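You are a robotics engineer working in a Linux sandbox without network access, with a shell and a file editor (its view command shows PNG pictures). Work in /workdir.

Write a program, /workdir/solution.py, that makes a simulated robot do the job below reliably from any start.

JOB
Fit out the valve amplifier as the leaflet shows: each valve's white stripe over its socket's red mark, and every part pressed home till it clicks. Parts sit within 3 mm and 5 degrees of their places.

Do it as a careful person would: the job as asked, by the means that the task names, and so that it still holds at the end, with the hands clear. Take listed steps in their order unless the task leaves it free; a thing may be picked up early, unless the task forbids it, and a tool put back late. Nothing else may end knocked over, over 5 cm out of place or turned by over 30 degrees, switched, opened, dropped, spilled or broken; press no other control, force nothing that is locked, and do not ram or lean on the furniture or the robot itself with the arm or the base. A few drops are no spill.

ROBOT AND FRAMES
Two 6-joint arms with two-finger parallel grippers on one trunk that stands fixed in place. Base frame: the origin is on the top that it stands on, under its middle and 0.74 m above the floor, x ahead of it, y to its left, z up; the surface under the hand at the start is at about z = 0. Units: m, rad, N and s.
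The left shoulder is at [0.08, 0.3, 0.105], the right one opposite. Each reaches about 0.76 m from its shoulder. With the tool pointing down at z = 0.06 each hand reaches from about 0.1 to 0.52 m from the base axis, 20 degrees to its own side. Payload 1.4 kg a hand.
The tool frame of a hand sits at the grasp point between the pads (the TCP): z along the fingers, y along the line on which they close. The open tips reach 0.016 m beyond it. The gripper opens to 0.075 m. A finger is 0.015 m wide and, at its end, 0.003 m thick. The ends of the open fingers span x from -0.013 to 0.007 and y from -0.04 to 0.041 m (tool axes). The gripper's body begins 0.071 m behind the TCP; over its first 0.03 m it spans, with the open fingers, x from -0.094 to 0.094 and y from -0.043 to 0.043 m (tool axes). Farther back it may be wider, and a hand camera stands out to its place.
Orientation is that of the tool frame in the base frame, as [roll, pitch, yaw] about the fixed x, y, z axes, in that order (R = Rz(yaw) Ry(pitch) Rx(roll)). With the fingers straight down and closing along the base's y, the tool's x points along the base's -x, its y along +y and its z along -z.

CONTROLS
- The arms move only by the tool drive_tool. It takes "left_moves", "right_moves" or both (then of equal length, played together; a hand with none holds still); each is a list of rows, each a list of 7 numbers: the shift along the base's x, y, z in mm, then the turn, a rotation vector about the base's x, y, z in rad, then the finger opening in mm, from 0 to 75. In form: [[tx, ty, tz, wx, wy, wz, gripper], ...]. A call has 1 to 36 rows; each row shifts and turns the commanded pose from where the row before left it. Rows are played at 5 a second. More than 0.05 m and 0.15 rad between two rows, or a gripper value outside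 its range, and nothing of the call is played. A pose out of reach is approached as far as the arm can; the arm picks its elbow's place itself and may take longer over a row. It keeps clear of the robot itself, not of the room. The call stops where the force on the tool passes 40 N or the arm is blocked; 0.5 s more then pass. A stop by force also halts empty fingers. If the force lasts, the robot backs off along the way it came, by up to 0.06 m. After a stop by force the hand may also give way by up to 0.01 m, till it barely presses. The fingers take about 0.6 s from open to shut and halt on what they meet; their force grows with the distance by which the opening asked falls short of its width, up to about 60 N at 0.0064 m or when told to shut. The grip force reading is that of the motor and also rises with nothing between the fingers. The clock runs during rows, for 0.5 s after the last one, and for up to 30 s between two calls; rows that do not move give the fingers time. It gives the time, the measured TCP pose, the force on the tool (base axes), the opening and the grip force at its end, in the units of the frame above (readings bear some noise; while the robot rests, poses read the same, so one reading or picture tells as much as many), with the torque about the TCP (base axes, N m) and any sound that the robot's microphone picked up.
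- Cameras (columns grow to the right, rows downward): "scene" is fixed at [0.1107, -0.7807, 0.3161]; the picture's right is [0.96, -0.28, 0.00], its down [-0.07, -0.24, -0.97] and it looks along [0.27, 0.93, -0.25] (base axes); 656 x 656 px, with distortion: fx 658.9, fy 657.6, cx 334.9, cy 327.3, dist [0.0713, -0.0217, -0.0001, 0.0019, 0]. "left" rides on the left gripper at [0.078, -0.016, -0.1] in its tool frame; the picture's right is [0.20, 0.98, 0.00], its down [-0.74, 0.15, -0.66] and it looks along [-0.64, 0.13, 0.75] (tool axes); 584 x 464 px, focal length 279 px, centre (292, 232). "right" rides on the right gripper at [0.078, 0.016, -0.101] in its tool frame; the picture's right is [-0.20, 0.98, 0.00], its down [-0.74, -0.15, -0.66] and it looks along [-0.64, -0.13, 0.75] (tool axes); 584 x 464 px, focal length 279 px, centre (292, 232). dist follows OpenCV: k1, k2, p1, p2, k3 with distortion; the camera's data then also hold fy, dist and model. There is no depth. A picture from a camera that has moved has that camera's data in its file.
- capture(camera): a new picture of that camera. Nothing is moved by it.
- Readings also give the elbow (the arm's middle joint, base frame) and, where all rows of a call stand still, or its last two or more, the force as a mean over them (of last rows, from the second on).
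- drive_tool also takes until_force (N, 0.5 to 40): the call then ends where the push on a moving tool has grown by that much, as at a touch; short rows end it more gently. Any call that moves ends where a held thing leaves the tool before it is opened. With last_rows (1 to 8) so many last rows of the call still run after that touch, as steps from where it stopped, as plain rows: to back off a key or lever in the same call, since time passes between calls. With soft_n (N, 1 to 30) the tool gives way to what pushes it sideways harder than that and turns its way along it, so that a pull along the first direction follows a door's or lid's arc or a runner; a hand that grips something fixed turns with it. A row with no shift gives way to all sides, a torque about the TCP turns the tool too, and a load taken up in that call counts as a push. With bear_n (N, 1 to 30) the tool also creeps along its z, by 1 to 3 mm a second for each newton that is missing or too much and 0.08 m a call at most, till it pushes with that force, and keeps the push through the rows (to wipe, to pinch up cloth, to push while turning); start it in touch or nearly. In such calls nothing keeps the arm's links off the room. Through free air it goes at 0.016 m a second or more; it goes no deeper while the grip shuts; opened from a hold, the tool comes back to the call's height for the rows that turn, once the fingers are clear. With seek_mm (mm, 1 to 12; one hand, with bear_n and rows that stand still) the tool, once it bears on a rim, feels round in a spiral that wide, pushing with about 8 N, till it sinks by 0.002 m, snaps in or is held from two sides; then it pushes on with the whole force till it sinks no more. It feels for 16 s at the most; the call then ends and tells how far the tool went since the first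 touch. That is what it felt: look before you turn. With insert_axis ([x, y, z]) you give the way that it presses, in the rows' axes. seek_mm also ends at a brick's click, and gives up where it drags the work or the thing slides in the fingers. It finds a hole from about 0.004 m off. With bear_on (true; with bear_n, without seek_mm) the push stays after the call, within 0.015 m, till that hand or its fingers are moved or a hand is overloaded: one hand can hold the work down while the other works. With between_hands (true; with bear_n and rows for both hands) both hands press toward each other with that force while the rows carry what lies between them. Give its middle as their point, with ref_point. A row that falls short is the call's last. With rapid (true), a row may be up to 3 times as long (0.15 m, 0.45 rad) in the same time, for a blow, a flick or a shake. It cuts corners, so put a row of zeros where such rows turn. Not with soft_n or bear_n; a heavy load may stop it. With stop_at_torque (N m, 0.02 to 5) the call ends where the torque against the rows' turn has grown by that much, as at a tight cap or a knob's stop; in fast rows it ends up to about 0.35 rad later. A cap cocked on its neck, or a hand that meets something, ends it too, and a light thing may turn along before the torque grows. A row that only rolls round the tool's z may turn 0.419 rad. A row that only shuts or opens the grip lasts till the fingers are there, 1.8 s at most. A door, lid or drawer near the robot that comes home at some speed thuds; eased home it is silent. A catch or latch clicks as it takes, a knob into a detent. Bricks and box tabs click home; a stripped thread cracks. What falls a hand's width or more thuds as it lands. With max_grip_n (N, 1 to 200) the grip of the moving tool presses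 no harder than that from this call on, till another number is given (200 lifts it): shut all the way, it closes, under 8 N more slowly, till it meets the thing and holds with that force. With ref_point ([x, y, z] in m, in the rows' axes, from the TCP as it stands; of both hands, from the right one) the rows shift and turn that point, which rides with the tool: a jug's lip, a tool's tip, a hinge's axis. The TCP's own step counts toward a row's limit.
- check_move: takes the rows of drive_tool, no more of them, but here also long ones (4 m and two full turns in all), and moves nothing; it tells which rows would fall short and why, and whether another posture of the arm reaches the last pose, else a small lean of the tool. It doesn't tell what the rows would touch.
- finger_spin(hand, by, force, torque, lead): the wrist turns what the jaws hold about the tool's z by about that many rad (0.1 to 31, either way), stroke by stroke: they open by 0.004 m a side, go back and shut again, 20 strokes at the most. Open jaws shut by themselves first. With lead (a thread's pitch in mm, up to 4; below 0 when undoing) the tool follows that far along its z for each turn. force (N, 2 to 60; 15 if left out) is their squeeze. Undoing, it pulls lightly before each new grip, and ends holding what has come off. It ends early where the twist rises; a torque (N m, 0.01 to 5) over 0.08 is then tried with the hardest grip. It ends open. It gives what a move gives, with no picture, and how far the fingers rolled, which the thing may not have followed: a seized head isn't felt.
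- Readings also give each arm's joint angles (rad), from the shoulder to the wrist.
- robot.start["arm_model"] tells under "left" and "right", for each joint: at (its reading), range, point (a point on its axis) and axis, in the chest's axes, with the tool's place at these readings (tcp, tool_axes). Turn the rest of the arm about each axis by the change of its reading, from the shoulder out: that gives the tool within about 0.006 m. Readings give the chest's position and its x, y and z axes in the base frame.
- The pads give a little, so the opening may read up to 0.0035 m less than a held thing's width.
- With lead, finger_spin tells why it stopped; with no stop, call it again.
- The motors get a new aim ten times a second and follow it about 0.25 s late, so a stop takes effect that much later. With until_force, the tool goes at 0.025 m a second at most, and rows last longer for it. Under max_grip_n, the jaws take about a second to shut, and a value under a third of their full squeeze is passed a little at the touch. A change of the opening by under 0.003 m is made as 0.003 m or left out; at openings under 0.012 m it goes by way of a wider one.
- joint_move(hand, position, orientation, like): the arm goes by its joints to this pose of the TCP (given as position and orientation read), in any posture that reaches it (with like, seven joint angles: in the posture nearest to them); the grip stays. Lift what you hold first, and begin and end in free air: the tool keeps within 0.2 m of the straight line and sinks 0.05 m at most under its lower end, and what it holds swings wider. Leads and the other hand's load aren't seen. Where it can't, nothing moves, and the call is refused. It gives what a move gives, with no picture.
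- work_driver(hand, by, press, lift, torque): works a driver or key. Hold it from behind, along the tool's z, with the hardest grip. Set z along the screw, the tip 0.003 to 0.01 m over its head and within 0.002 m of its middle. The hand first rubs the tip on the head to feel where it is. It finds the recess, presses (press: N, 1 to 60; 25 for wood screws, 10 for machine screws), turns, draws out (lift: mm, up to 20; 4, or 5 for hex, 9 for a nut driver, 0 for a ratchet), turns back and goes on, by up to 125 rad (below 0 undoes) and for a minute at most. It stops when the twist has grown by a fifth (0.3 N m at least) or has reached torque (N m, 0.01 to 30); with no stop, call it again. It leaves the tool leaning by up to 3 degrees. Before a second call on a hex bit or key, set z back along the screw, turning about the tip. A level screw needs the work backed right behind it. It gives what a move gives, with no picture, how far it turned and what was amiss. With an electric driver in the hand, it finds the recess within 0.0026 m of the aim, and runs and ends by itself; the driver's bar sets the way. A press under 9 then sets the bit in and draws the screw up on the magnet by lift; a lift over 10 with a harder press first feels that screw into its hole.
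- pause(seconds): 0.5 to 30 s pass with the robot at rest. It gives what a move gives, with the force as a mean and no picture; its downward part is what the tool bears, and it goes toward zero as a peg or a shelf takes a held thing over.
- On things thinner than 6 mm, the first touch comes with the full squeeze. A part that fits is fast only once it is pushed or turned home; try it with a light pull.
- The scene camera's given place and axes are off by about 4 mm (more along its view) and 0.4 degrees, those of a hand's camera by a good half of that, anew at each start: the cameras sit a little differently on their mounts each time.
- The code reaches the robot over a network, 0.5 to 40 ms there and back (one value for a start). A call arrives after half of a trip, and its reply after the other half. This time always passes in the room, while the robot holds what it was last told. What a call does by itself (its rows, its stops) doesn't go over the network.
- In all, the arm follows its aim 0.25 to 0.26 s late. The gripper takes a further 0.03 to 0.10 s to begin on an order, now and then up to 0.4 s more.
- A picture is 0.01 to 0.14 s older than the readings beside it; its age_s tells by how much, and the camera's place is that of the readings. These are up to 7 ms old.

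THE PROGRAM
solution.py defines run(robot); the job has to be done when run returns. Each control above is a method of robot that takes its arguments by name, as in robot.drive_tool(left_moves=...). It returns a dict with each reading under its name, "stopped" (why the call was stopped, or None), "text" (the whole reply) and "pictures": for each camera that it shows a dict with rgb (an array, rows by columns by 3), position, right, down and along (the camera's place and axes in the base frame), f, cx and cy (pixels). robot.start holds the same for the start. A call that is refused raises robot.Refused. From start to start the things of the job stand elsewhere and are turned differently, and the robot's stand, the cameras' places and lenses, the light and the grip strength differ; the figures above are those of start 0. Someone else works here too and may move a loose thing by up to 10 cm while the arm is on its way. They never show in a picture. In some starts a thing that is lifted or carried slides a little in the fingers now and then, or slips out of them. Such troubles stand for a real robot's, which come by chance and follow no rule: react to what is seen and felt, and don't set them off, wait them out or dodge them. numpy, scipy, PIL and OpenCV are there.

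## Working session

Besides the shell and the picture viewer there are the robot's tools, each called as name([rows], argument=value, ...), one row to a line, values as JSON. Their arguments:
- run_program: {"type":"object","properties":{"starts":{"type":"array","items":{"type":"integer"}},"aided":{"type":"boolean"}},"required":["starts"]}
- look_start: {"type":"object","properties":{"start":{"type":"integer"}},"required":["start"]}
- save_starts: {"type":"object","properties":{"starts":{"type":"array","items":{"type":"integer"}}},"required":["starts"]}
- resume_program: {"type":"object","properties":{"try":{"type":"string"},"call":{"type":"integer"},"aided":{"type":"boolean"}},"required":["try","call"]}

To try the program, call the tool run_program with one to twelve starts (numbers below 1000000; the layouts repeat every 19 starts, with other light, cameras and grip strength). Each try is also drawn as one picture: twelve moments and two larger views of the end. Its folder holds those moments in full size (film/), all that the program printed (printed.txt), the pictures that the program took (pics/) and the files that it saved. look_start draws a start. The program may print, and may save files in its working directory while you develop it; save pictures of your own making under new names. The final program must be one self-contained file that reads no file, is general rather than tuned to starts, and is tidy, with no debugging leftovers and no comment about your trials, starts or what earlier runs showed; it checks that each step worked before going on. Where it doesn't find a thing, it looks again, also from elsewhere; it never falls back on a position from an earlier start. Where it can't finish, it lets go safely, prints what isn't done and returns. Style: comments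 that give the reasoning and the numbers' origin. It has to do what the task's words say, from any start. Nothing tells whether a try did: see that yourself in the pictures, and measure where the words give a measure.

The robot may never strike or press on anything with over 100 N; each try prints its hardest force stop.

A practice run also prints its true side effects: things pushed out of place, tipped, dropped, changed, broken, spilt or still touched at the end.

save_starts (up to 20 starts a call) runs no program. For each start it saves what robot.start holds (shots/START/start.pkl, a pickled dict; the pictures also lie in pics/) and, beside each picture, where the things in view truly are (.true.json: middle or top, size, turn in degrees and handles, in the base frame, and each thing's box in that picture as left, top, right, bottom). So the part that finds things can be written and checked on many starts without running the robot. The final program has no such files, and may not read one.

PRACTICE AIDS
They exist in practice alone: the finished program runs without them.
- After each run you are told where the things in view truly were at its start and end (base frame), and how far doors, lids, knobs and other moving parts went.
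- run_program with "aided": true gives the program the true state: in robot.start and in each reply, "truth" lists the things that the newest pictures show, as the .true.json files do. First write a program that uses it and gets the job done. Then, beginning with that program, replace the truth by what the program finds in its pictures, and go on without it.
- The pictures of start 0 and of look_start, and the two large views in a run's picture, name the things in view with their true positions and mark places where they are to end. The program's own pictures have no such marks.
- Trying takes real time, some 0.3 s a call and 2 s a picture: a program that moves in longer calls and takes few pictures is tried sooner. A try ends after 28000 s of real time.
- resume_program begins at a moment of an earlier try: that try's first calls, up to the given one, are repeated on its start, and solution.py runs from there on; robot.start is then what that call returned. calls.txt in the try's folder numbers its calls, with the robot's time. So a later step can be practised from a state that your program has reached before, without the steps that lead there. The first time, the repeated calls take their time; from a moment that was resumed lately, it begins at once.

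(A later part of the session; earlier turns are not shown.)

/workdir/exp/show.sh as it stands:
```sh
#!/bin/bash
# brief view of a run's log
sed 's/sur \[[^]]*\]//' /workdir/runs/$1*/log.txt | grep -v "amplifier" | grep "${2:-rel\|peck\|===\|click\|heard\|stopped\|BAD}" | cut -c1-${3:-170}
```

```bash
cd /workdir && exp/show.sh 016 "peck\|===\|click\|heard\|stopped\|knob\|guard.*rel\|can.*rel" 160 | sed -n '1,200p'; awk '/===== balance/{f=1} f' runs/016_start10/log.txt | grep "^  #" | cut -c1-100 | head -50
```

```text
===== first large valve left cost 0.0 tilt 35 heading -21 seat 60
   peck 0 spot [0. 0.] trim [0. 0.] landed [ 1.4 -0.2  0.3] depth 0.2
   peck 1 spot [-0.  0.] trim [-0.7  0.1] landed [ 0.2  1.1 -2. ] depth 4.3
  #42 l 5 [277.1 139.9 109.8] F [-0.9 -0.3 20.9] w35.4 {'heard': 'snap'}
clicked True
===== second large valve left cost 0.0 tilt 30 heading -41 seat 40
   peck 0 spot [0. 0.] trim [0. 0.] landed [ 0.1  0.8 -2.2] depth 4.4
  #69 l 5 [373.2  40.9 114.4] F [-0.9 -0.1 18.7] w35.4 {'heard': 'snap'}
clicked True
===== small valve left cost 0.6 tilt 25 heading -71 seat 10
   peck 0 spot [0. 0.] trim [0. 0.] landed [ 1.5 -0.8  0.8] depth -0.6
   peck 1 spot [-0.  0.] trim [-0.7  0.4] landed [-0.   0.1  0.1] depth 3.2
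  #107 l 5 [323.9  88.1 102.3] F [-0.3 -0.3 17.6] w24.1 {'heard': 'snap'}
clicked True
===== shield can right cost 0.9 tilt 40 heading -30 seat 90
   peck 0 spot [0. 0.] trim [0. 0.] landed [-0.8 -0.1  0.1] depth 1.4
   peck 1 spot [-0.  0.] trim [0.4 0.1] landed [-1.5 -3.3 -3.8] depth 14.6
  #137 r 5 [320.8  82.6 120. ] F [-0.1  1.2 15.9] w36.0 {'heard': 'snap'}
clicked True
===== first guard right cost 0.5 tilt 45 heading -40 seat 80
  see #153 r guard 0.67 315   [ 399.8 -146.2   28.3] y-89.6 l0.8 rel [ 282.9 -105.3  -17.3] y-44.6 l0.8 | T [ 400. -145.   28.  145.] -90.0 1
  see #155 r guard 0.70 329   [276.1 127.  172.7] y-15.2 l0.0 rel [  2.1   0.4 126.7] y29.8 l0.1 | T [275. 127. 172. 289.] -15.0 0
  see #160 r guard 0.57 233   [274.8 129.9  65.4] y-14.6 l0.4 rel [-0.7  1.5 19.4] y30.5 l0.5 | T [274. 130.  65. 182.] -15.0 1
   peck 0 spot [0. 0.] trim [0. 0.] landed [-0.   0.3 -3.4] depth 15.0
  #165 r 5 [273.1 130.8 156.6] F [-0.3  0.8 19.4] w48.6 {'heard': 'snap'}
  see #168 r guard 0.58 224   [275.5 129.   45.6] y-13.7 l0.5 rel [ 0.4  1.3 -0.4] y31.3 l0.5 | T [274. 128.  46. 162.] -14.0 0
clicked True
===== second guard right cost 0.5 tilt 40 heading -40 seat 70
  see #183 r guard 0.70 346   [ 477.3 -147.2   32.9] y-89.4 l0.3 rel [202.5 -51.2 -12.5] y-44.4 l0.3 | T [ 477. -147.   33.  149.] -90.0 0
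  see #185 r guard 0.69 342   [371.6  28.7 178.4] y-25.3 l0.7 rel [  3.1  -1.6 132.6] y19.7 l0.7 | T [370.  29. 178. 294.] -25.0 0
  see #190 r guard 0.56 251   [371.6  34.   66.2] y-24.7 l0.6 rel [-0.5  2.1 20.3] y20.3 l0.6 | T [371.  34.  66. 183.] -25.0 1
   peck 0 spot [0. 0.] trim [0. 0.] landed [-0.1  0.2 -3.1] depth 15.2
  #195 r 5 [368.2  34.8 157.5] F [-0.5 -0.9 18.6] w49.0 {'heard': 'snap'}
  see #198 r guard 0.60 251   [371.3  32.5  45.6] y-23.9 l0.5 rel [ 0.4  0.9 -0.3] y21.1 l0.6 | T [370.  32.  46. 162.] -24.0 0
clicked True
===== balance knob left cost 1.6 tilt 0 heading 269 seat 260
   peck 0 spot [0. 0.] trim [0. 0.] landed [-1.4  0.5 -2.8] depth 3.7
clicked False
===== volume knob left cost 1.7 tilt -5 heading 183 seat 270
   peck 0 spot [0. 0.] trim [0. 0.] landed [-0.2  0.5 -1.6] depth 12.9
  #253 l 5 [311.8  32.3  63.8] F [ 0.3 -0.7 15.3] w30.6 {'heard': 'snap'}
clicked True
  #201 r 19 [ 258.3 -401.2  274.5] F [1.1 0.4 0.9] w58.8 
  #202 l 22 [232.2 354.1  50.9] F [ 0.1 -0.9  0. ] w46.2 
  #204 l 3 [231.  353.6  40.7] F [1.  1.3 0.7] w46.2 
  #205 l 3 [231.9 354.5  26.9] F [-0.2 -1.   1.1] w46.2 
  #207 l 2 [232.2 354.8  17.6] F [ 0.  -1.4  0.6] w46.2 
  #208 l 2 [232.2 355.3  17.4] F [ 0.6 -0.6  0.8] w22.8 
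  #209 l 4 [230.6 354.4  44.7] F [ 0.2  0.2 -1.8] w22.8 
  #211 l 23 [263.   81.   96.1] F [ 0.2  0.5 -0.2] w22.8 
  #213 l 2 [262.5  81.6  85.6] F [0.3 0.  0.2] w22.8 
  #214 l 2 [262.3  81.6  85.2] F [-0.2 -1.1 -0.5] w22.8 
  #215 l 2 [262.3  81.6  85.2] F [-1.3 -0.2  0. ] w22.8 
  #216 l 2 [261.6  82.1  84.5] F [-0.3 -0.4  0. ] w22.8 
  #217 l 2 [262.4  81.8  83.4] F [-0.1  0.2  0.5] w22.8 
  #219 l 10 [260.5  83.6  74.8] F [-1.5  0.6  0.5] w22.8 
  #220 l 6 [260.4  83.9  74.1] F [-1.2  1.2  5.9] w22.8 
  #221 l 5 [260.2  83.9  73.8] F [ 0.5 -0.6 12.6] w22.8 
  #222 l 5 [259.3  83.7  73.7] F [ 0.5 -0.4 16.7] w22.8 
  #223 l 5 [259.6  84.1  73.4] F [-0.3  0.5 19.9] w22.8 
  #224 l 5 [259.6  84.5  71.2] F [-0.4  1.4 21.5] w22.8 
  #225 l 5 [258.3  86.1  66.5] F [-0.6  0.8 25.7] w22.8 
  #226 l 5 [258.4  86.3  65.5] F [-0.8  1.1 30.9] w22.4 
  #227 l 9 [261.5  84.3  71.4] F [-1.9  1.1  2.4] w22.4 
  #228 l 3 [261.3  83.6  72.1] F [ 0.4  0.5 -0.7] w22.4 
  #230 l 2 [261.5  83.7  72.1] F [-0.5  0.5 -0.1] w32.6 
  #231 l 4 [261.6  83.6  99.3] F [ 0.2 -0.5 -0.2] w32.6 
  #232 l 11 [ 253.  -124.6   53.7] F [-0.2  2.2  0.1] w52.7 
  #234 l 3 [ 252.8 -126.7   42.9] F [ 1.4 -5.1  0.9] w52.7 
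  #235 l 3 [ 251.8 -127.4   30.8] F [-0.1 -0.7  0.7] w52.7 
  #237 l 2 [ 251.4 -125.7   19.7] F [-0.2 -3.4  1.9] w52.7 
  #238 l 2 [ 251.2 -125.7   19.5] F [-0.2  0.8  0. ] w52.7 
  #239 l 2 [ 251.8 -126.5   20.5] F [-1.2  1.6 -0.8] w52.7 
  #240 l 2 [ 251.7 -126.8   20.9] F [-0.8  1.9 -0.5] w52.7 
  #241 l 2 [ 251.3 -128.    21.2] F [ 0.3 -0.4  0.5] w30.6 
  #242 l 4 [ 252.2 -126.4   46.3] F [-0.2  1.  -0.9] w30.6 
  #244 l 11 [315.2  32.3  96.3] F [ 0.4 -1.7  0.4] w30.6 
  #246 l 3 [315.1  31.1  90.3] F [-0.7  0.   1.2] w30.6 
  #247 l 2 [314.3  32.9  87.3] F [-0.2  0.3  0. ] w30.6 
  #248 l 2 [315.   32.   86.6] F [0.1 0.2 0.6] w30.6 
  #250 l 10 [313.8  33.2  77.9] F [-0.1  0.2  0. ] w30.6 
  #251 l 6 [312.2  31.6  66.7] F [-0.2  0.6  2.4] w30.6 
  #252 l 5 [311.5  31.7  64.9] F [ 0.8 -1.6 12.5] w30.6 
  #253 l 5 [311.8  32.3  63.8] F [ 0.3 -0.7 15.3] w30.6 {'heard': 'snap'}
  #254 l 9 [313.4  33.   65.2] F [-2.   2.8 -2.1] w30.6 
  #255 l 3 [313.1  32.6  65.2] F [-0.3  2.  -0.1] w30.6 
  #257 l 2 [313.2  32.6  65.2] F [-0.7  1.4 -0.5] w40.5 
  #258 l 4 [313.6  34.1  91.7] F [-0.2 -0.5 -0.2] w40.5 
```

```bash
cd /workdir && wc -l src/*.py exp/*.py && cat src/a_geometry.py src/b_edges.py
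```

```text
   145 src/a_geometry.py
   247 src/b_edges.py
    49 src/c_hand.py
   169 src/d_things.py
    93 src/e_belief.py
    87 src/f_chain.py
   173 src/g_arm.py
    82 src/h_cell.py
    84 src/i_plan.py
    93 src/j_grasp.py
    49 src/j_views.py
   155 src/k_task.py
    36 exp/armerr.py
    25 exp/armerr2.py
    76 exp/ba.py
    82 exp/base.py
     5 exp/build.py
    67 exp/cal_amp.py
    52 exp/cal_amp2.py
    39 exp/cal_finger.py
    38 exp/cal_parts.py
    58 exp/cal_parts2.py
    35 exp/calib.py
    67 exp/dev.py
    53 exp/e1.py
    27 exp/e2.py
    23 exp/e3.py
    24 exp/e4.py
    18 exp/e5.py
    19 exp/fr.py
    10 exp/fr2.py
    20 exp/fr3.py
    28 exp/kin.py
    31 exp/lib.py
    15 exp/mont.py
    17 exp/ortho.py
     8 exp/plot.py
    24 exp/rp1.py
    34 exp/rp2.py
    26 exp/rp3.py
    25 exp/rp4.py
    22 exp/sim.py
    26 exp/t1.py
    22 exp/t2.py
    13 exp/t3.py
    19 exp/t4.py
  2510 total
import math

import cv2
import numpy as np
from scipy.spatial.transform import Rotation

MM = 0.001
DEG = math.pi / 180
UP = np.array([0.0, 0.0, 1.0])


# ---------------------------------------------------------------- geometry
# A pose is a 4 x 4 matrix that takes a thing's own coordinates to its parent's.

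def pose(position=(0, 0, 0), turn=None):
    out = np.eye(4)
    out[:3, 3] = position
    if turn is not None:
        out[:3, :3] = turn
    return out


def inverse(a):
    return pose(-a[:3, :3].T @ a[:3, 3], a[:3, :3].T)


def apply(a, points):
    return np.asarray(points) @ a[:3, :3].T + a[:3, 3]


def turn_by(vector):
    return cv2.Rodrigues(np.array(vector, float))[0]


def turn_vector(turn):
    return Rotation.from_matrix(turn).as_rotvec()


def about_z(angle):
    return turn_by([0, 0, angle])


def upright(x, y, z=0.0, yaw=0.0):
    return pose([x, y, z], about_z(yaw))


def yaw_of(a):
    return math.atan2(a[1, 0] - a[0, 1], a[0, 0] + a[1, 1])


def lean_of(a):
    return math.acos(min(1.0, a[2, 2]))


def wrap(angle):
    return (angle + math.pi) % (2 * math.pi) - math.pi


def length(v):
    return np.linalg.norm(v, axis=-1)


def unit(v):
    return v / np.maximum(length(v), 1e-12)[..., None]


def nudge(step):
    """The pose that shifts by step[:3] and turns by the rotation vector step[3:]."""
    return pose(step[:3], turn_by(step[3:]))


def step_between(a, b):
    """The step, in a's own axes, for which a @ nudge(step) is b."""
    d = inverse(a) @ b
    return np.r_[d[:3, 3], turn_vector(d[:3, :3])]


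class Solid:
    """An upright cylinder (one half width) or box (two) standing on the origin of its pose."""

    def __init__(self, place, half, height):
        self.place, self.half, self.height = place, np.atleast_1d(half), height

    def moved(self, by):
        return Solid(by @ self.place, self.half, self.height)

    def distance(self, points):
        p = (points - self.place[:3, 3]) @ self.place[:3, :3]
        rise = np.abs(p[..., 2] - self.height / 2) - self.height / 2
        if len(self.half) == 1:
            over = np.stack([np.hypot(p[..., 0], p[..., 1]) - self.half[0], rise], -1)
        else:
            over = np.concatenate([np.abs(p[..., :2]) - self.half, rise[..., None]], -1)
        return length(np.maximum(over, 0)) + np.minimum(over.max(-1), 0)

    def hides(self, eye, points):
        """Which points lie behind the solid. One on its near surface does not."""
        back = inverse(self.place)
        start = apply(back, eye)
        ray = apply(back, points) - start
        ray = np.where(np.abs(ray) < 1e-9, 1e-9, ray)
        spans = [(-start[2] / ray[:, 2], (self.height - start[2]) / ray[:, 2])]
        if len(self.half) == 1:
            a, b = (ray[:, :2] ** 2).sum(1), ray[:, :2] @ start[:2]
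            root = np.sqrt(np.maximum(b * b - a * (start[:2] @ start[:2] - self.half[0] ** 2), 0))
            spans.append(((-b - root) / a, (-b + root) / a))
        else:
            spans += [((-self.half[i] - start[i]) / ray[:, i], (self.half[i] - start[i]) / ray[:, i])
                      for i in (0, 1)]
        enter = np.maximum(np.max([np.minimum(*s) for s in spans], 0), 0)
        leave = np.minimum(np.min([np.maximum(*s) for s in spans], 0), 1)
        return (leave - enter) * length(ray) > 1.5 * MM


class Balls:
    """Something of an awkward shape, such as an arm, filled with balls."""

    def __init__(self, centres, radii):
        self.centres, self.radii = centres, radii

    def moved(self, by):
        return Balls(apply(by, self.centres), self.radii)

    def hides(self, eye, points):
        ray, ahead = points - eye, self.centres - eye
        reach = length(ray)
        along = np.clip(ahead @ (ray / reach[:, None]).T, 0, reach)
        aside = (ahead ** 2).sum(1)[:, None] - 2 * along * (ahead @ (ray / reach[:, None]).T) + along ** 2
        return (aside < self.radii[:, None] ** 2).any(0)


def cylinder(x, y, radius, low, high):
    """In millimetres, as are the other shapes of the things."""
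    return Solid(upright(x * MM, y * MM, low * MM), radius * MM, (high - low) * MM)


def box(x, y, half_x, half_y, low, high):
    return Solid(upright(x * MM, y * MM, low * MM), [half_x * MM, half_y * MM], (high - low) * MM)


def hidden(solids, eye, points):
    out = np.zeros(len(points), bool)
    for solid in solids:
        out |= solid.hides(eye, points)
    return out


# ---------------------------------------------------------------- fitting shapes to pictures
# The arms' readings are some millimetres and degrees off, but a hand's camera is rigid with its
# fingers. So whatever has to be exact is measured from that camera, by laying the known outline
# of a thing over the edges in the picture.

# What the inner side of an edge has more of than the outer side, as weights on red, green, blue.
ANY = np.zeros(3)
LIGHT = np.array([1, 1, 1]) / 3
DARK = -LIGHT
RED = np.array([1, -0.7, -0.3])
BLUE = np.array([-0.8, -0.2, 1])
YELLOW = np.array([0.6, 0.4, -1])


class Outline:
    """Points on the edges of a thing as seen from an eye, in the thing's own frame.

    Each has the normal of the plane through the eye and the edge, pointing to the outer side,
    the colour of the inner side and a weight. Shapes are given in millimetres.
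    """

    def __init__(self, eye):
        self.eye, self.rows = np.asarray(eye) / MM, []

    def add(self, points, normals, colour, weight):
        n = len(points)
        self.rows.append(np.c_[points * MM, unit(normals), np.tile(colour, (n, 1)), np.full(n, weight)])

    def curve(self, points, tangents, outward, colour, weight):
        normals = np.cross(tangents, points - self.eye)
        self.add(points, normals * np.sign((normals * outward).sum(-1))[:, None], colour, weight)

    def line(self, a, b, outward, colour=ANY, weight=1.0, pitch=3.0):
        a, b = np.array(a, float), np.array(b, float)
        n = max(2, int(length(b - a) / pitch))
        self.curve(a + np.outer((np.arange(n) + 0.5) / n, b - a), b - a, outward, colour, weight)

    def ring(self, centre, radius, colour=ANY, weight=1.0, half=None, pitch=2.0):
        """A level circle; half is "near" or "far" for a rim whose other half is another edge."""
        n = max(10, int(2 * math.pi * radius / pitch))
        angle = 2 * math.pi * (np.arange(n) + 0.5) / n
        out = np.c_[np.cos(angle), np.sin(angle), np.zeros(n)]
        if half:
            facing = out @ (self.eye - centre) > radius
            out = out[facing == (half == "near")]
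        self.curve(centre + radius * out, np.cross(UP, out), out, colour, weight)

    def bore(self, low, high, radius, colour):
        """The outline of what is seen through an upright tube about the origin, from above."""
        for z, other, half in ((low, high, "far"), (high, low, "near")):
            self.ring(np.array([0.0, 0.0, z]), radius, colour, half=half)
            rim = self.rows[-1][:, :3] / MM
            passes = self.eye + (rim - self.eye) * (other - self.eye[2]) / (z - self.eye[2])
            self.rows[-1] = self.rows[-1][length(passes[:, :2]) < radius]

    def flanks(self, centre, profile, colour=ANY, weight=1.0, pitch=2.0):
        """The two sides of a turned shape, whose profile is a list of (height, radius)."""
        eye = self.eye - [*centre, 0]
        for (z0, r0), (z1, r1) in zip(profile, profile[1:]):
            n = max(1, int(math.hypot(z1 - z0, r1 - r0) / pitch))
            share = (np.arange(n) + 0.5) / n
            z, r, slope = z0 + share * (z1 - z0), r0 + share * (r1 - r0), (r1 - r0) / (z1 - z0)
            cosine = (r - slope * (z - eye[2])) / max(math.hypot(eye[0], eye[1]), 1e-6)
            seen = np.abs(cosine) < 1
            z, r = z[seen], r[seen]
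            for side in (-1, 1):
                angle = math.atan2(eye[1], eye[0]) + side * np.arccos(cosine[seen])
                c, s = np.cos(angle), np.sin(angle)
                self.add(np.c_[centre[0] + r * c, centre[1] + r * s, z],
                         np.c_[c, s, np.full(len(z), -slope)], colour, weight)

    def table(self, solids=()):
        """Rows of point, normal, colour and weight, less those behind the solids."""
        rows = np.vstack(self.rows)
        return rows[~hidden(solids, self.eye * MM, rows[:, :3])]


class Picture:
    def __init__(self, data):
        self.rgb = data["rgb"].astype(np.float32)
        self.smooth = cv2.GaussianBlur(self.rgb, (0, 0), 0.7)
        self.height, self.width = self.rgb.shape[:2]
        self.focal = np.array([data["f"], data.get("fy", data["f"])])
        self.centre = np.array([data["cx"], data["cy"]]) - 0.5
        self.bend = np.asarray(data.get("dist", [0, 0]))[:2]
        axes = Rotation.from_matrix(np.array([data["right"], data["down"], data["along"]]).T)
        self.read = pose(data["position"], axes.as_matrix())
        self.open = np.ones((self.height, self.width), np.uint8)

    def pixels(self, points):
        """Where points, given in the camera's frame, show; far outside for those behind it."""
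        depth = points[..., 2:]
        flat = np.clip(points[..., :2] / np.maximum(depth, 1e-6), -1.5, 1.5)
        r2 = (flat ** 2).sum(-1, keepdims=True)
        flat = flat * (1 + self.bend[0] * r2 + self.bend[1] * r2 ** 2)
        return np.where(depth > 0.01, flat * self.focal + self.centre, -999.0)

    def rays(self, pixels):
        flat = bent = (np.asarray(pixels, float) - self.centre) / self.focal
        for _ in range(4):
            r2 = (flat ** 2).sum(-1, keepdims=True)
            flat = bent / (1 + self.bend[0] * r2 + self.bend[1] * r2 ** 2)
        return np.concatenate([flat, np.ones_like(flat[..., :1])], -1)

    def shows(self, pixels, border=4):
        x, y = np.rint(pixels[..., 0]).astype(int), np.rint(pixels[..., 1]).astype(int)
        inside = (x >= border) & (y >= border) & (x < self.width - border) & (y < self.height - border)
        return inside & (self.open[np.clip(y, 0, self.height - 1), np.clip(x, 0, self.width - 1)] > 0)

    def sample(self, pixels, image=None):
        image = self.smooth if image is None else image
        count = pixels[..., 0].size
        grid = np.zeros((-(-count // 256) * 256 + 256, 2), np.float32)
        grid[:count] = pixels.reshape(-1, 2)
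        out = cv2.remap(image, grid.reshape(-1, 256, 2), None, cv2.INTER_LINEAR,
                        borderMode=cv2.BORDER_REPLICATE)
        return out.reshape(len(grid), -1)[:count].reshape(pixels.shape[:-1] + image.shape[2:])


class EdgeSearch:
    """The edges that a picture shows across an outline, within reach pixels of each of its points."""

    STEP = 0.5

    def __init__(self, picture, table, place, reach):
        pixels = picture.pixels(apply(place, table[:, :3]))
        seen = picture.shows(pixels)
        table, self.pixels = table[seen], pixels[seen]
        self.picture, self.points, self.weight = picture, table[:, :3], table[:, 9]
        self.normals = unit((table[:, 3:6] @ place[:3, :3].T)[:, :2])
        count = int(reach / self.STEP) + 3
        self.offsets = self.STEP * np.arange(-count, count + 1)
        across = self.pixels[:, None] + self.offsets[:, None] * self.normals[:, None]
        along = (self.normals[:, ::-1] * [0.8, -0.8])[:, None]
        colours = sum(picture.sample(across + k * along) for k in (-1, 0, 1)) / 3
        fall = colours[:, :-2] - colours[:, 2:]
        keyed = (fall * table[:, None, 6:9]).sum(-1)
        free = ~table[:, 6:9].any(1)
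        keyed[free] = length(fall[free]) / math.sqrt(3)
        self.offsets = self.offsets[1:-1]
        left, mid, right = keyed[:, :-2], keyed[:, 1:-1], keyed[:, 2:]
        peak = (mid > left) & (mid >= right) & picture.shows(across[:, 2:-2], 1)
        # Contrast counts against the brightness there, so that shade does not matter; it levels
        # off, so that one glaring edge does not outvote the right one.
        contrast = np.maximum(mid / (colours[:, 2:-2].mean(-1) + 40) - 0.012, 0) * peak
        strength = contrast ** 2 / (contrast ** 2 + 0.04 ** 2) * (1 + np.minimum(contrast, 0.3))
        exact = self.offsets[1:-1] + self.STEP * (right - left) / np.maximum(2 * (2 * mid - left - right), 1e-6)
        best = np.argsort(-strength, axis=1)[:, :2 + int(reach / 2)]
        self.strength = np.take_along_axis(strength, best, 1)
        self.found = np.take_along_axis(np.clip(exact, -99, 99), best, 1)

    def shift(self, place):
        return ((self.picture.pixels(apply(place, self.points)) - self.pixels) * self.normals).sum(1)

    def pull(self, shift, blur):
        """For each point, how far off its likeliest edges lie, and how far to trust that (0 to 1)."""
        gap = self.found - shift[:, None]
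        votes = self.strength * np.exp(-0.5 * (gap / blur) ** 2)
        total = votes.sum(1)
        return (votes * gap).sum(1) / np.maximum(total, 1e-9), total / (total + 0.15)

    def slopes(self, place):
        """How each point's shift grows with a nudge of the thing."""
        p = apply(place, self.points)
        flat = self.normals * self.picture.focal / p[:, 2:]
        push = np.c_[flat, -(flat * p[:, :2]).sum(1) / p[:, 2]] @ place[:3, :3]
        return np.c_[push, np.cross(self.points, push)]

    def score(self, shift, blur):
        votes = self.strength * np.exp(-0.5 * ((self.found - shift[..., None]) / blur) ** 2)
        return np.minimum(votes.max(-1), 1) @ self.weight


class Fit:
    """A thing's pose in a camera's frame and what the edges alone tell of a nudge of it.

    found is the weight of the outline that lies on edges, share its part of all that is in view.
    """

    def __init__(self, place, information=None, drive=None, found=0.0, expected=1.0):
        self.place, self.information, self.drive = place, information, drive
        self.found, self.share = found, found / expected


# The edges' errors are not independent, so each is counted as if it were this many pixels off.
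EDGE_NOISE = 1.0


def fit_outline(picture, outline, start, spread, prior=None, blurs=(3.0, 1.5, 0.8, 0.6)):
    """Moves a thing from start till its outline lies on the picture's edges.

    outline(eye) gives the table of edges. The prior pose (start, if none) with its covariance
    holds what the picture leaves open.
    """
    place, prior = start, start if prior is None else prior
    stiffness = np.linalg.inv(spread)
    for blur in blurs:
        search = EdgeSearch(picture, outline(inverse(place)[:3, 3]), place, 2.5 * blur + 1)
        if len(search.points) < 8:
            return Fit(start)
        for _ in range(5):
            gap, trust = search.pull(search.shift(place), blur)
            slopes = search.slopes(place)
            weight = search.weight * trust / max(EDGE_NOISE, blur) ** 2
            information, drive = slopes.T @ (weight[:, None] * slopes), slopes.T @ (weight * gap)
            step = np.linalg.solve(information + stiffness, drive + stiffness @ step_between(place, prior))
            place = place @ nudge(step)
    return Fit(place, information, drive - information @ step,
               search.score(search.shift(place), 0.8), search.weight.sum())


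def search_outline(picture, outline, start, spread, tries=3):
    """Like fit_outline, for a start that may be farther off than the edges are apart.

    Poses are drawn from the prior, scored against the edges, and the best few are fitted.
    """
    table = outline(inverse(start)[:3, 3])
    table = table[::1 + len(table) // 250]
    probe = EdgeSearch(picture, table, start, 1)
    if len(probe.points) < 8:
        return Fit(start)
    root = np.linalg.cholesky(spread)
    reach = float(np.clip(2.5 * np.median(length(probe.slopes(start) @ root)), 4, 30))
    search = EdgeSearch(picture, table, start, reach)
    slopes = search.slopes(start) @ root
    draws = np.random.default_rng(0).normal(size=(1500, 6))
    draws[0] = 0
    shifts = draws @ slopes.T
    scores = search.score(shifts, max(1.2, reach / 12)) / search.weight.sum() - 0.002 * (draws ** 2).sum(1)
    fits = []
    for _ in range(tries):
        best = int(np.argmax(scores))
        fits.append(fit_outline(picture, outline, start @ nudge(root @ draws[best]), spread, start,
                                (2.0, 1.2, 0.8, 0.6)))
        scores[np.abs(shifts - shifts[best]).mean(1) < max(1.5, reach / 10)] = -1
    return max(fits, key=lambda fit: fit.found * fit.share)


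def spread_of(shift, turn, about=(0, 0, 0), axes=np.eye(3)):
    """The covariance of a nudge, from deviations in millimetres and degrees.

    Each is one number, or three for the given axes; the turns are about the given point.
    """
    carry = np.block([[axes, np.cross(np.eye(3), about) @ axes], [np.zeros((3, 3)), axes]])
    return carry @ np.diag(np.r_[np.ones(3) * shift * MM, np.ones(3) * turn * DEG] ** 2) @ carry.T
```

```bash
cd /workdir && cat src/c_hand.py src/d_things.py src/e_belief.py
```

```text
# ---------------------------------------------------------------- the hand's shape
# In tool axes and millimetres, from square-on pictures of the gripper. A finger is a wedge: its
# edge on the camera's side is straight, the other sweeps back to the body.
# Rows: z, least x, greatest x, thickness.
FINGER = np.array([[16, -5, 7, 3], [0, -21, 8, 7], [-20, -39, 9, 12], [-40, -62, 9, 20],
                   [-51, -94, 10, 27], [-66, -94, 10, 27]], float)
BODY = (-94, 8, 47, -92, -64)


def finger_corners(side, opening, slices=FINGER):
    inner = opening / MM / 2
    return MM * np.array([[x, side * (inner + out), z] for z, low, high, thick in slices
                          for x in (low, high) for out in (0, thick)])


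def mask_own_hand(picture, camera_in_tool, opening, margin=5):
    """Marks the part of a hand camera's picture that the gripper itself fills."""
    low, high, half, back, front = BODY
    body = MM * np.array([[x, y, z] for x in (low, high) for y in (-half - 8, half + 8) for z in (back - 20, front)])
    pieces = [body] + [finger_corners(side, opening, FINGER[i:i + 2])
                       for side in (-1, 1) for i in range(len(FINGER) - 1)]
    filled = np.zeros_like(picture.open)
    for piece in pieces:
        pixels = picture.pixels(apply(inverse(camera_in_tool), piece))
        cv2.fillConvexPoly(filled, cv2.convexHull(np.rint(pixels).astype(np.int32)), 1)
    picture.open = 1 - cv2.dilate(filled, cv2.getStructuringElement(cv2.MORPH_ELLIPSE, (2 * margin + 1,) * 2))


def finger_balls(opening):
    """Rows of centre and radius of balls that fill both fingers."""
    rows, z = [], FINGER[0, 0] - 2
    while z > FINGER[-1, 0]:
        low, high, thick = (np.interp(-z, -FINGER[:, 0], FINGER[:, i]) for i in (1, 2, 3))
        radius = max(thick / 2, 2.5)
        for x in np.linspace(low + 0.7 * radius, high - 0.7 * radius, 2 + int((high - low) / radius / 2.2)):
            rows += [[x, side * (opening / MM / 2 + thick / 2), z, radius] for side in (-1, 1)]
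        z -= 1.4 * radius
    return MM * np.array(rows)


def palm_balls(camera):
    """The same for the gripper's body, its motor, and the camera on its stalk."""
    rows = [[x, y, -78, 16] for x in np.linspace(-82, -4, 5) for y in np.linspace(-35, 35, 4)]
    rows += [[-82, 0, -100, 16]] + [[-44, 0, z, 32] for z in (-110, -135, -160, -185)]
    eye = camera / MM + [7, 0, -6]
    rows += [[*eye, 18]] + [[*(eye + share * ([-14, 0, -120] - eye)), 8] for share in np.linspace(0.2, 1, 6)]
    return MM * np.array(rows)


# ---------------------------------------------------------------- the things
# Sizes are in millimetres, measured by fitting these outlines to hand-camera pictures from many
# sides. A thing's origin is the middle of its foot; a valve's is the underside of its base.
# Its solids are what a hand keeps clear of, its screens what hides other things from a camera,
# and its cores what hides its own edges.

def level(z):
    return np.array([0.0, 0.0, z])


class Amplifier:
    """Its x runs from the balance to the volume shaft; the red marks face its -y."""

    name = "amplifier"
    DECK, SOCKET_TOP, TRANSFORMER_TOP = 46.0, 62.0, 94.0
    SOCKET_Y, SHAFT_X, SHAFT_Y, SHAFT_TOP = -4.0, 36.0, -56.0, 61.0
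    # x, radius, thin holes (x, y), thick holes (x, y), the mark's middle and half length
    SOCKETS = [(-68.0, 20.9, (5.4, -5.54), (6.19, 6.06), -17.4, 2.5),
               (0.0, 15.86, (4.59, -4.7), (5.26, 5.16), -13.3, 1.5),
               (68.0, 20.9, (5.4, -5.54), (6.19, 6.06), -17.4, 2.5)]

    def __init__(self):
        deck = self.DECK
        self.solids = [box(0, 0, 114, 82, 1, deck - 1), cylinder(0, 60, 13.3, deck, 87.2)]
        self.solids += [cylinder(x, self.SOCKET_Y, radius - 0.6, deck, self.SOCKET_TOP)
                        for x, radius, *_ in self.SOCKETS]
        self.solids += [box(side * 55, 60.2, 31.7, 18.9, deck, self.TRANSFORMER_TOP) for side in (-1, 1)]
        self.screens = self.cores = self.solids

    def draw(self, out):
        deck, top, eye, y = self.DECK, self.SOCKET_TOP, out.eye, self.SOCKET_Y
        for x, radius, thin, thick, mark, half in self.SOCKETS:
            out.ring(np.array([x, y, top]), radius - 0.42, LIGHT, half="far")
            out.ring(np.array([x, y, deck]), radius, LIGHT, half="near")
            out.flanks((x, y), [(deck, radius), (top - 1, radius)], LIGHT)
            for side in (-1, 1):
                out.ring(np.array([x + side * thin[0], y + thin[1], top]), 1.43, DARK, 0.6)
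                out.ring(np.array([x + side * thick[0], y + thick[1], top]), 1.93, DARK, 0.6)
                out.line([x + side * 1.16, y + mark - half, top], [x + side * 1.16, y + mark + half, top],
                         [side, 0, 0], DARK, pitch=1.5)
        for side in (-1, 1):
            # The wooden cheeks, the shafts, and those top edges of a transformer that face away.
            out.line([side * 103.16, -80, 45.37], [side * 103.16, 80, 45.37], [-side, 0, 0], RED)
            if side * eye[0] < 114.39:
                out.line([side * 114.39, -80, 45.37], [side * 114.39, 80, 45.37], [side, 0, 0], RED)
            out.ring(np.array([side * self.SHAFT_X, self.SHAFT_Y, self.SHAFT_TOP]), 2.13, ANY, 0.5)
            z = self.TRANSFORMER_TOP
            for edge, way in ((41.3, -1), (79.1, 1)):
                if way * (eye[1] - edge) < 0:
                    out.line([side * 27, edge, z], [side * 83, edge, z], [0, way, 0], DARK)
            for edge, way in ((23.3, -1), (86.8, 1)):
                if way * (side * eye[0] - edge) < 0:
                    out.line([side * edge, 46, z], [side * edge, 75, z], [side * way, 0, 0], DARK)
        out.line([-100, -82.89, deck], [100, -82.89, deck], [0, -1, 0], DARK)
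        if eye[1] < 82.27:
            out.line([-100, 82.27, deck], [100, 82.27, deck], [0, 1, 0], DARK)
        # The blue capacitor and the two printed words.
        out.ring(np.array([0, 60, 87.2]), 13.57, BLUE, half="far")
        out.ring(np.array([0, 60, deck]), 13.57, BLUE, half="near")
        out.flanks((0, 60), [(deck, 13.57), (87.2, 13.57)], BLUE)
        for left, right in ((-80.36, -54.0), (58.15, 83.79)):
            out.line([left, -68.0, deck], [right, -68.0, deck], [0, -1, 0], LIGHT)
            out.line([left, -63.6, deck], [right, -63.6, deck], [0, 1, 0], LIGHT)
            out.line([left, -67, deck], [left, -64.6, deck], [-1, 0, 0], LIGHT)
            out.line([right, -67, deck], [right, -64.6, deck], [1, 0, 0], LIGHT)


class Valve:
    """The white stripe is on the base's -y side."""

    PINS = 14.0

    def __init__(self, name, colour, radius, base, discs, disc_radius, glass, dome):
        self.name, self.colour, self.radius, self.base = name, colour, radius, base
        self.discs, self.disc_radius, self.glass, self.dome = discs, disc_radius, glass, dome
        self.height = dome[-1][0]
        self.widest = max(radius, max(r for _, r in glass))
        self.solids = [cylinder(0, 0, self.widest, 0, self.height), cylinder(0, 0, 10, -self.PINS, 0)]
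        self.cores = [cylinder(0, 0, radius - 1, 0, base - 1), cylinder(0, 0, 6, *discs),
                      cylinder(0, 0, dome[0][1] - 2, dome[0][0] + 1, dome[0][0] + 4)]
        self.cores += [cylinder(0, 0, disc_radius - 0.5, z - 2, z - 0.2) for z in discs]
        self.screens = self.cores

    def draw(self, out):
        radius, base = self.radius, self.base
        out.flanks((0, 0), [(0.5, radius), (base - 0.5, radius)], self.colour)
        out.ring(level(0), radius - 0.25, self.colour, half="near")
        out.ring(level(base), radius + 0.2, self.colour, half="far")
        for z in self.discs:
            out.ring(level(z), self.disc_radius, LIGHT, half="near")
        out.ring(level(self.dome[0][0]), self.dome[0][1], ANY, half="near")
        out.flanks((0, 0), self.dome)
        out.flanks((0, 0), self.glass, DARK, 0.5)
        if -out.eye[1] > radius + 0.3 * abs(out.eye[0]):
            y = -radius - 0.4
            for side in (-1, 1):
                out.line([side * 1.69, y, 1.5], [side * 1.69, y, base - 0.6], [side, 0, 0], LIGHT, pitch=1.5)


class Guard:
    """A brass cage: three rings on six rods."""

    name, height, widest = "guard", 116.0, 24.7
    RINGS = [(0, 11.3, 24.7, 21.2), (56.1, 59.7, 24.7, 21.2), (100.5, 116, 24.4, 21.1)]
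    solids, cores = [cylinder(0, 0, widest, 0, height)], []
    screens = [cylinder(0, 0, outer, low, high) for low, high, outer, _ in RINGS]

    def draw(self, out):
        for low, high, outer, inner in self.RINGS:
            out.flanks((0, 0), [(low, outer), (high, outer)], YELLOW)
            if out.eye[2] > high:
                out.ring(level(high), outer, YELLOW, half="far")
                out.ring(level(low), outer, YELLOW, half="near")
                out.bore(low, high, inner, -YELLOW)
        out.ring(level(self.height), 21.1, ANY, 0.5, half="far")
        out.ring(level(self.height), 24.4, ANY, 0.5, half="near")
        for rod in range(6):
            centre = 23.54 * math.cos(rod * 60 * DEG), 23.54 * math.sin(rod * 60 * DEG)
            for below, above in zip(self.RINGS, self.RINGS[1:]):
                out.flanks(centre, [(below[1] + 2, 1.28), (above[0] - 2, 1.28)], YELLOW, pitch=5)


class Drum:
    """A plain upright cylinder: the can, which has a hole in its top, or a knob."""

    def __init__(self, name, radius, height, colour=ANY, hole=0.0):
        self.name, self.widest, self.height, self.colour, self.hole = name, radius, height, colour, hole
        self.solids = self.screens = [cylinder(0, 0, radius, 0, height)]
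        self.cores = [cylinder(0, 0, radius - 0.7, 0, height - 0.2)]

    def draw(self, out):
        radius, top = self.widest, level(self.height)
        out.ring(top, radius, self.colour, half="far")
        out.ring(top, radius, ANY, half="near")
        out.flanks((0, 0), [(1, radius), (self.height, radius)], self.colour)
        out.ring(level(0), radius, self.colour, 0.5, half="near")
        if self.hole:
            out.ring(top, self.hole, DARK)


class OpenFingers:
    """The silhouette of the two fingers at their widest, in tool axes, as their own camera has it."""

    # z, how far the outer edge stands out from the pad, x of the pad's far edge
    EDGES = [(13, 2.25, -9.05), (7, 3.32, -14.56), (0, 4.56, -20.08), (-12, 6.65, -27.93), (-28, 13.21, -38.68)]

    def draw(self, out):
        for side in (-1, 1):
            pad = side * 37.5
            for (z0, out0, x0), (z1, out1, x1) in zip(self.EDGES, self.EDGES[1:]):
                out.line([7.13, pad + side * out0, z0], [7.13, pad + side * out1, z1], [0, side, 0], DARK, pitch=1.5)
                out.line([x0, pad + side * 0.22, z0], [x1, pad + side * 0.22, z1], [-1, 0, 0], DARK, pitch=1.5)
            out.line([-4, pad, 16.49], [5, pad, 16.49], [0, 0, 1], DARK, pitch=1.0)


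AMPLIFIER = Amplifier()
LARGE_VALVE = Valve("large valve", DARK, 15.64, 21.05, (32.8, 70.42), 11.79,
                    [(23, 14.28), (45, 16.98), (57, 18.21), (66, 17.78), (76, 13.5), (86.16, 12.4)],
                    [(86.16, 12.11), (89, 9.74), (92, 3.2), (93, 0.1)])
SMALL_VALVE = Valve("small valve", RED, 13.55, 16.03, (28.69, 49.23), 10.3,
                    [(18, 12.5), (54, 12.5), (59.31, 11.7)],
                    [(59.31, 11.43), (61, 8.5), (63, 4.5), (64, 0.1)])
GUARD = Guard()
CAN = Drum("shield can", 18.05, 86.0, hole=6.54)
BRASS_KNOB = Drum("brass knob", 12.0, 20.0, YELLOW)
SILVER_KNOB = Drum("silver knob", 15.5, 20.0)
STAND = Drum("stand", 20.1, 15.0)


# ---------------------------------------------------------------- what is believed
# One Kalman filter holds the errors of both arms and the poses of all things, so that every
# picture also calibrates the arm that took it.

class Unknown:
    """A pose, or six angles, that the belief estimates; a step of it has six numbers."""

    def __init__(self, value, first):
        self.value, self.span = value, slice(first, first + 6)

    def after(self, step):
        return self.value @ nudge(step) if self.value.ndim == 2 else self.value + step


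class Belief:
    def __init__(self):
        self.unknowns, self.spread = [], np.zeros((0, 0))

    def add(self, value, spread):
        unknown = Unknown(value, len(self.spread))
        self.unknowns.append(unknown)
        self.spread = np.pad(self.spread, (0, 6))
        self.reset(unknown, value, spread)
        return unknown

    def reset(self, unknown, value, spread):
        self.fade(unknown, 0.0, spread)
        unknown.value = value

    def fade(self, unknown, keep, spread):
        """Keeps only a share of what is known of the unknown; spread is that of knowing nothing."""
        keep = keep * np.ones(6)
        self.spread[unknown.span] *= keep[:, None]
        self.spread[:, unknown.span] *= keep
        self.loosen(unknown, (1 - np.outer(keep, keep)) * spread)

    def loosen(self, unknown, spread):
        self.spread[unknown.span, unknown.span] += spread

    def slopes(self, measure, unknowns):
        """How a nudge of the pose measure() grows with the steps of all unknowns."""
        middle, out = measure(), np.zeros((6, len(self.spread)))
        for unknown in unknowns:
            kept = unknown.value
            for i, step in enumerate(1e-5 * np.eye(6)):
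                unknown.value = unknown.after(step)
                out[:, unknown.span.start + i] = step_between(middle, measure()) / 1e-5
                unknown.value = kept
        return out

    def spread_in(self, measure, unknowns):
        slopes = self.slopes(measure, unknowns)
        return slopes @ self.spread @ slopes.T

    def learn(self, measure, unknowns, fit, noise):
        """Takes in a fit of the pose measure(); noise is the error that its edges have in common."""
        soften = np.linalg.inv(np.eye(6) + fit.information @ noise)
        information, drive = soften @ fit.information, soften @ fit.drive
        before = [unknown.value for unknown in self.unknowns]
        step = np.zeros(len(self.spread))
        for _ in range(2):
            slopes = self.slopes(measure, unknowns)
            gain = self.spread @ slopes.T @ np.linalg.inv(np.eye(6) + information @ slopes @ self.spread @ slopes.T)
            step = gain @ (drive + information @ (step_between(measure(), fit.place) + slopes @ step))
            for unknown, value in zip(self.unknowns, before):
                unknown.value = value
                unknown.value = unknown.after(step[unknown.span])
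        self.spread = self.spread - gain @ information @ slopes @ self.spread
        self.spread = (self.spread + self.spread.T) / 2


class Thing:
    """One thing of the job. Its pose is kept relative to what bears it: a hand, the amplifier, or
    (with no bearer) the table."""

    def __init__(self, belief, kind, place, spread):
        self.kind, self.bearer, self.own = kind, None, belief.add(place, spread)

    def place(self):
        return self.own.value if self.bearer is None else self.bearer.place() @ self.own.value

    def unknowns(self):
        return [self.own] + (self.bearer.unknowns() if self.bearer else [])

    def solids(self):
        place = self.place()
        return [solid.moved(place) for solid in self.kind.solids]

    def screens(self):
        place = self.place()
        return [solid.moved(place) for solid in self.kind.screens]
```

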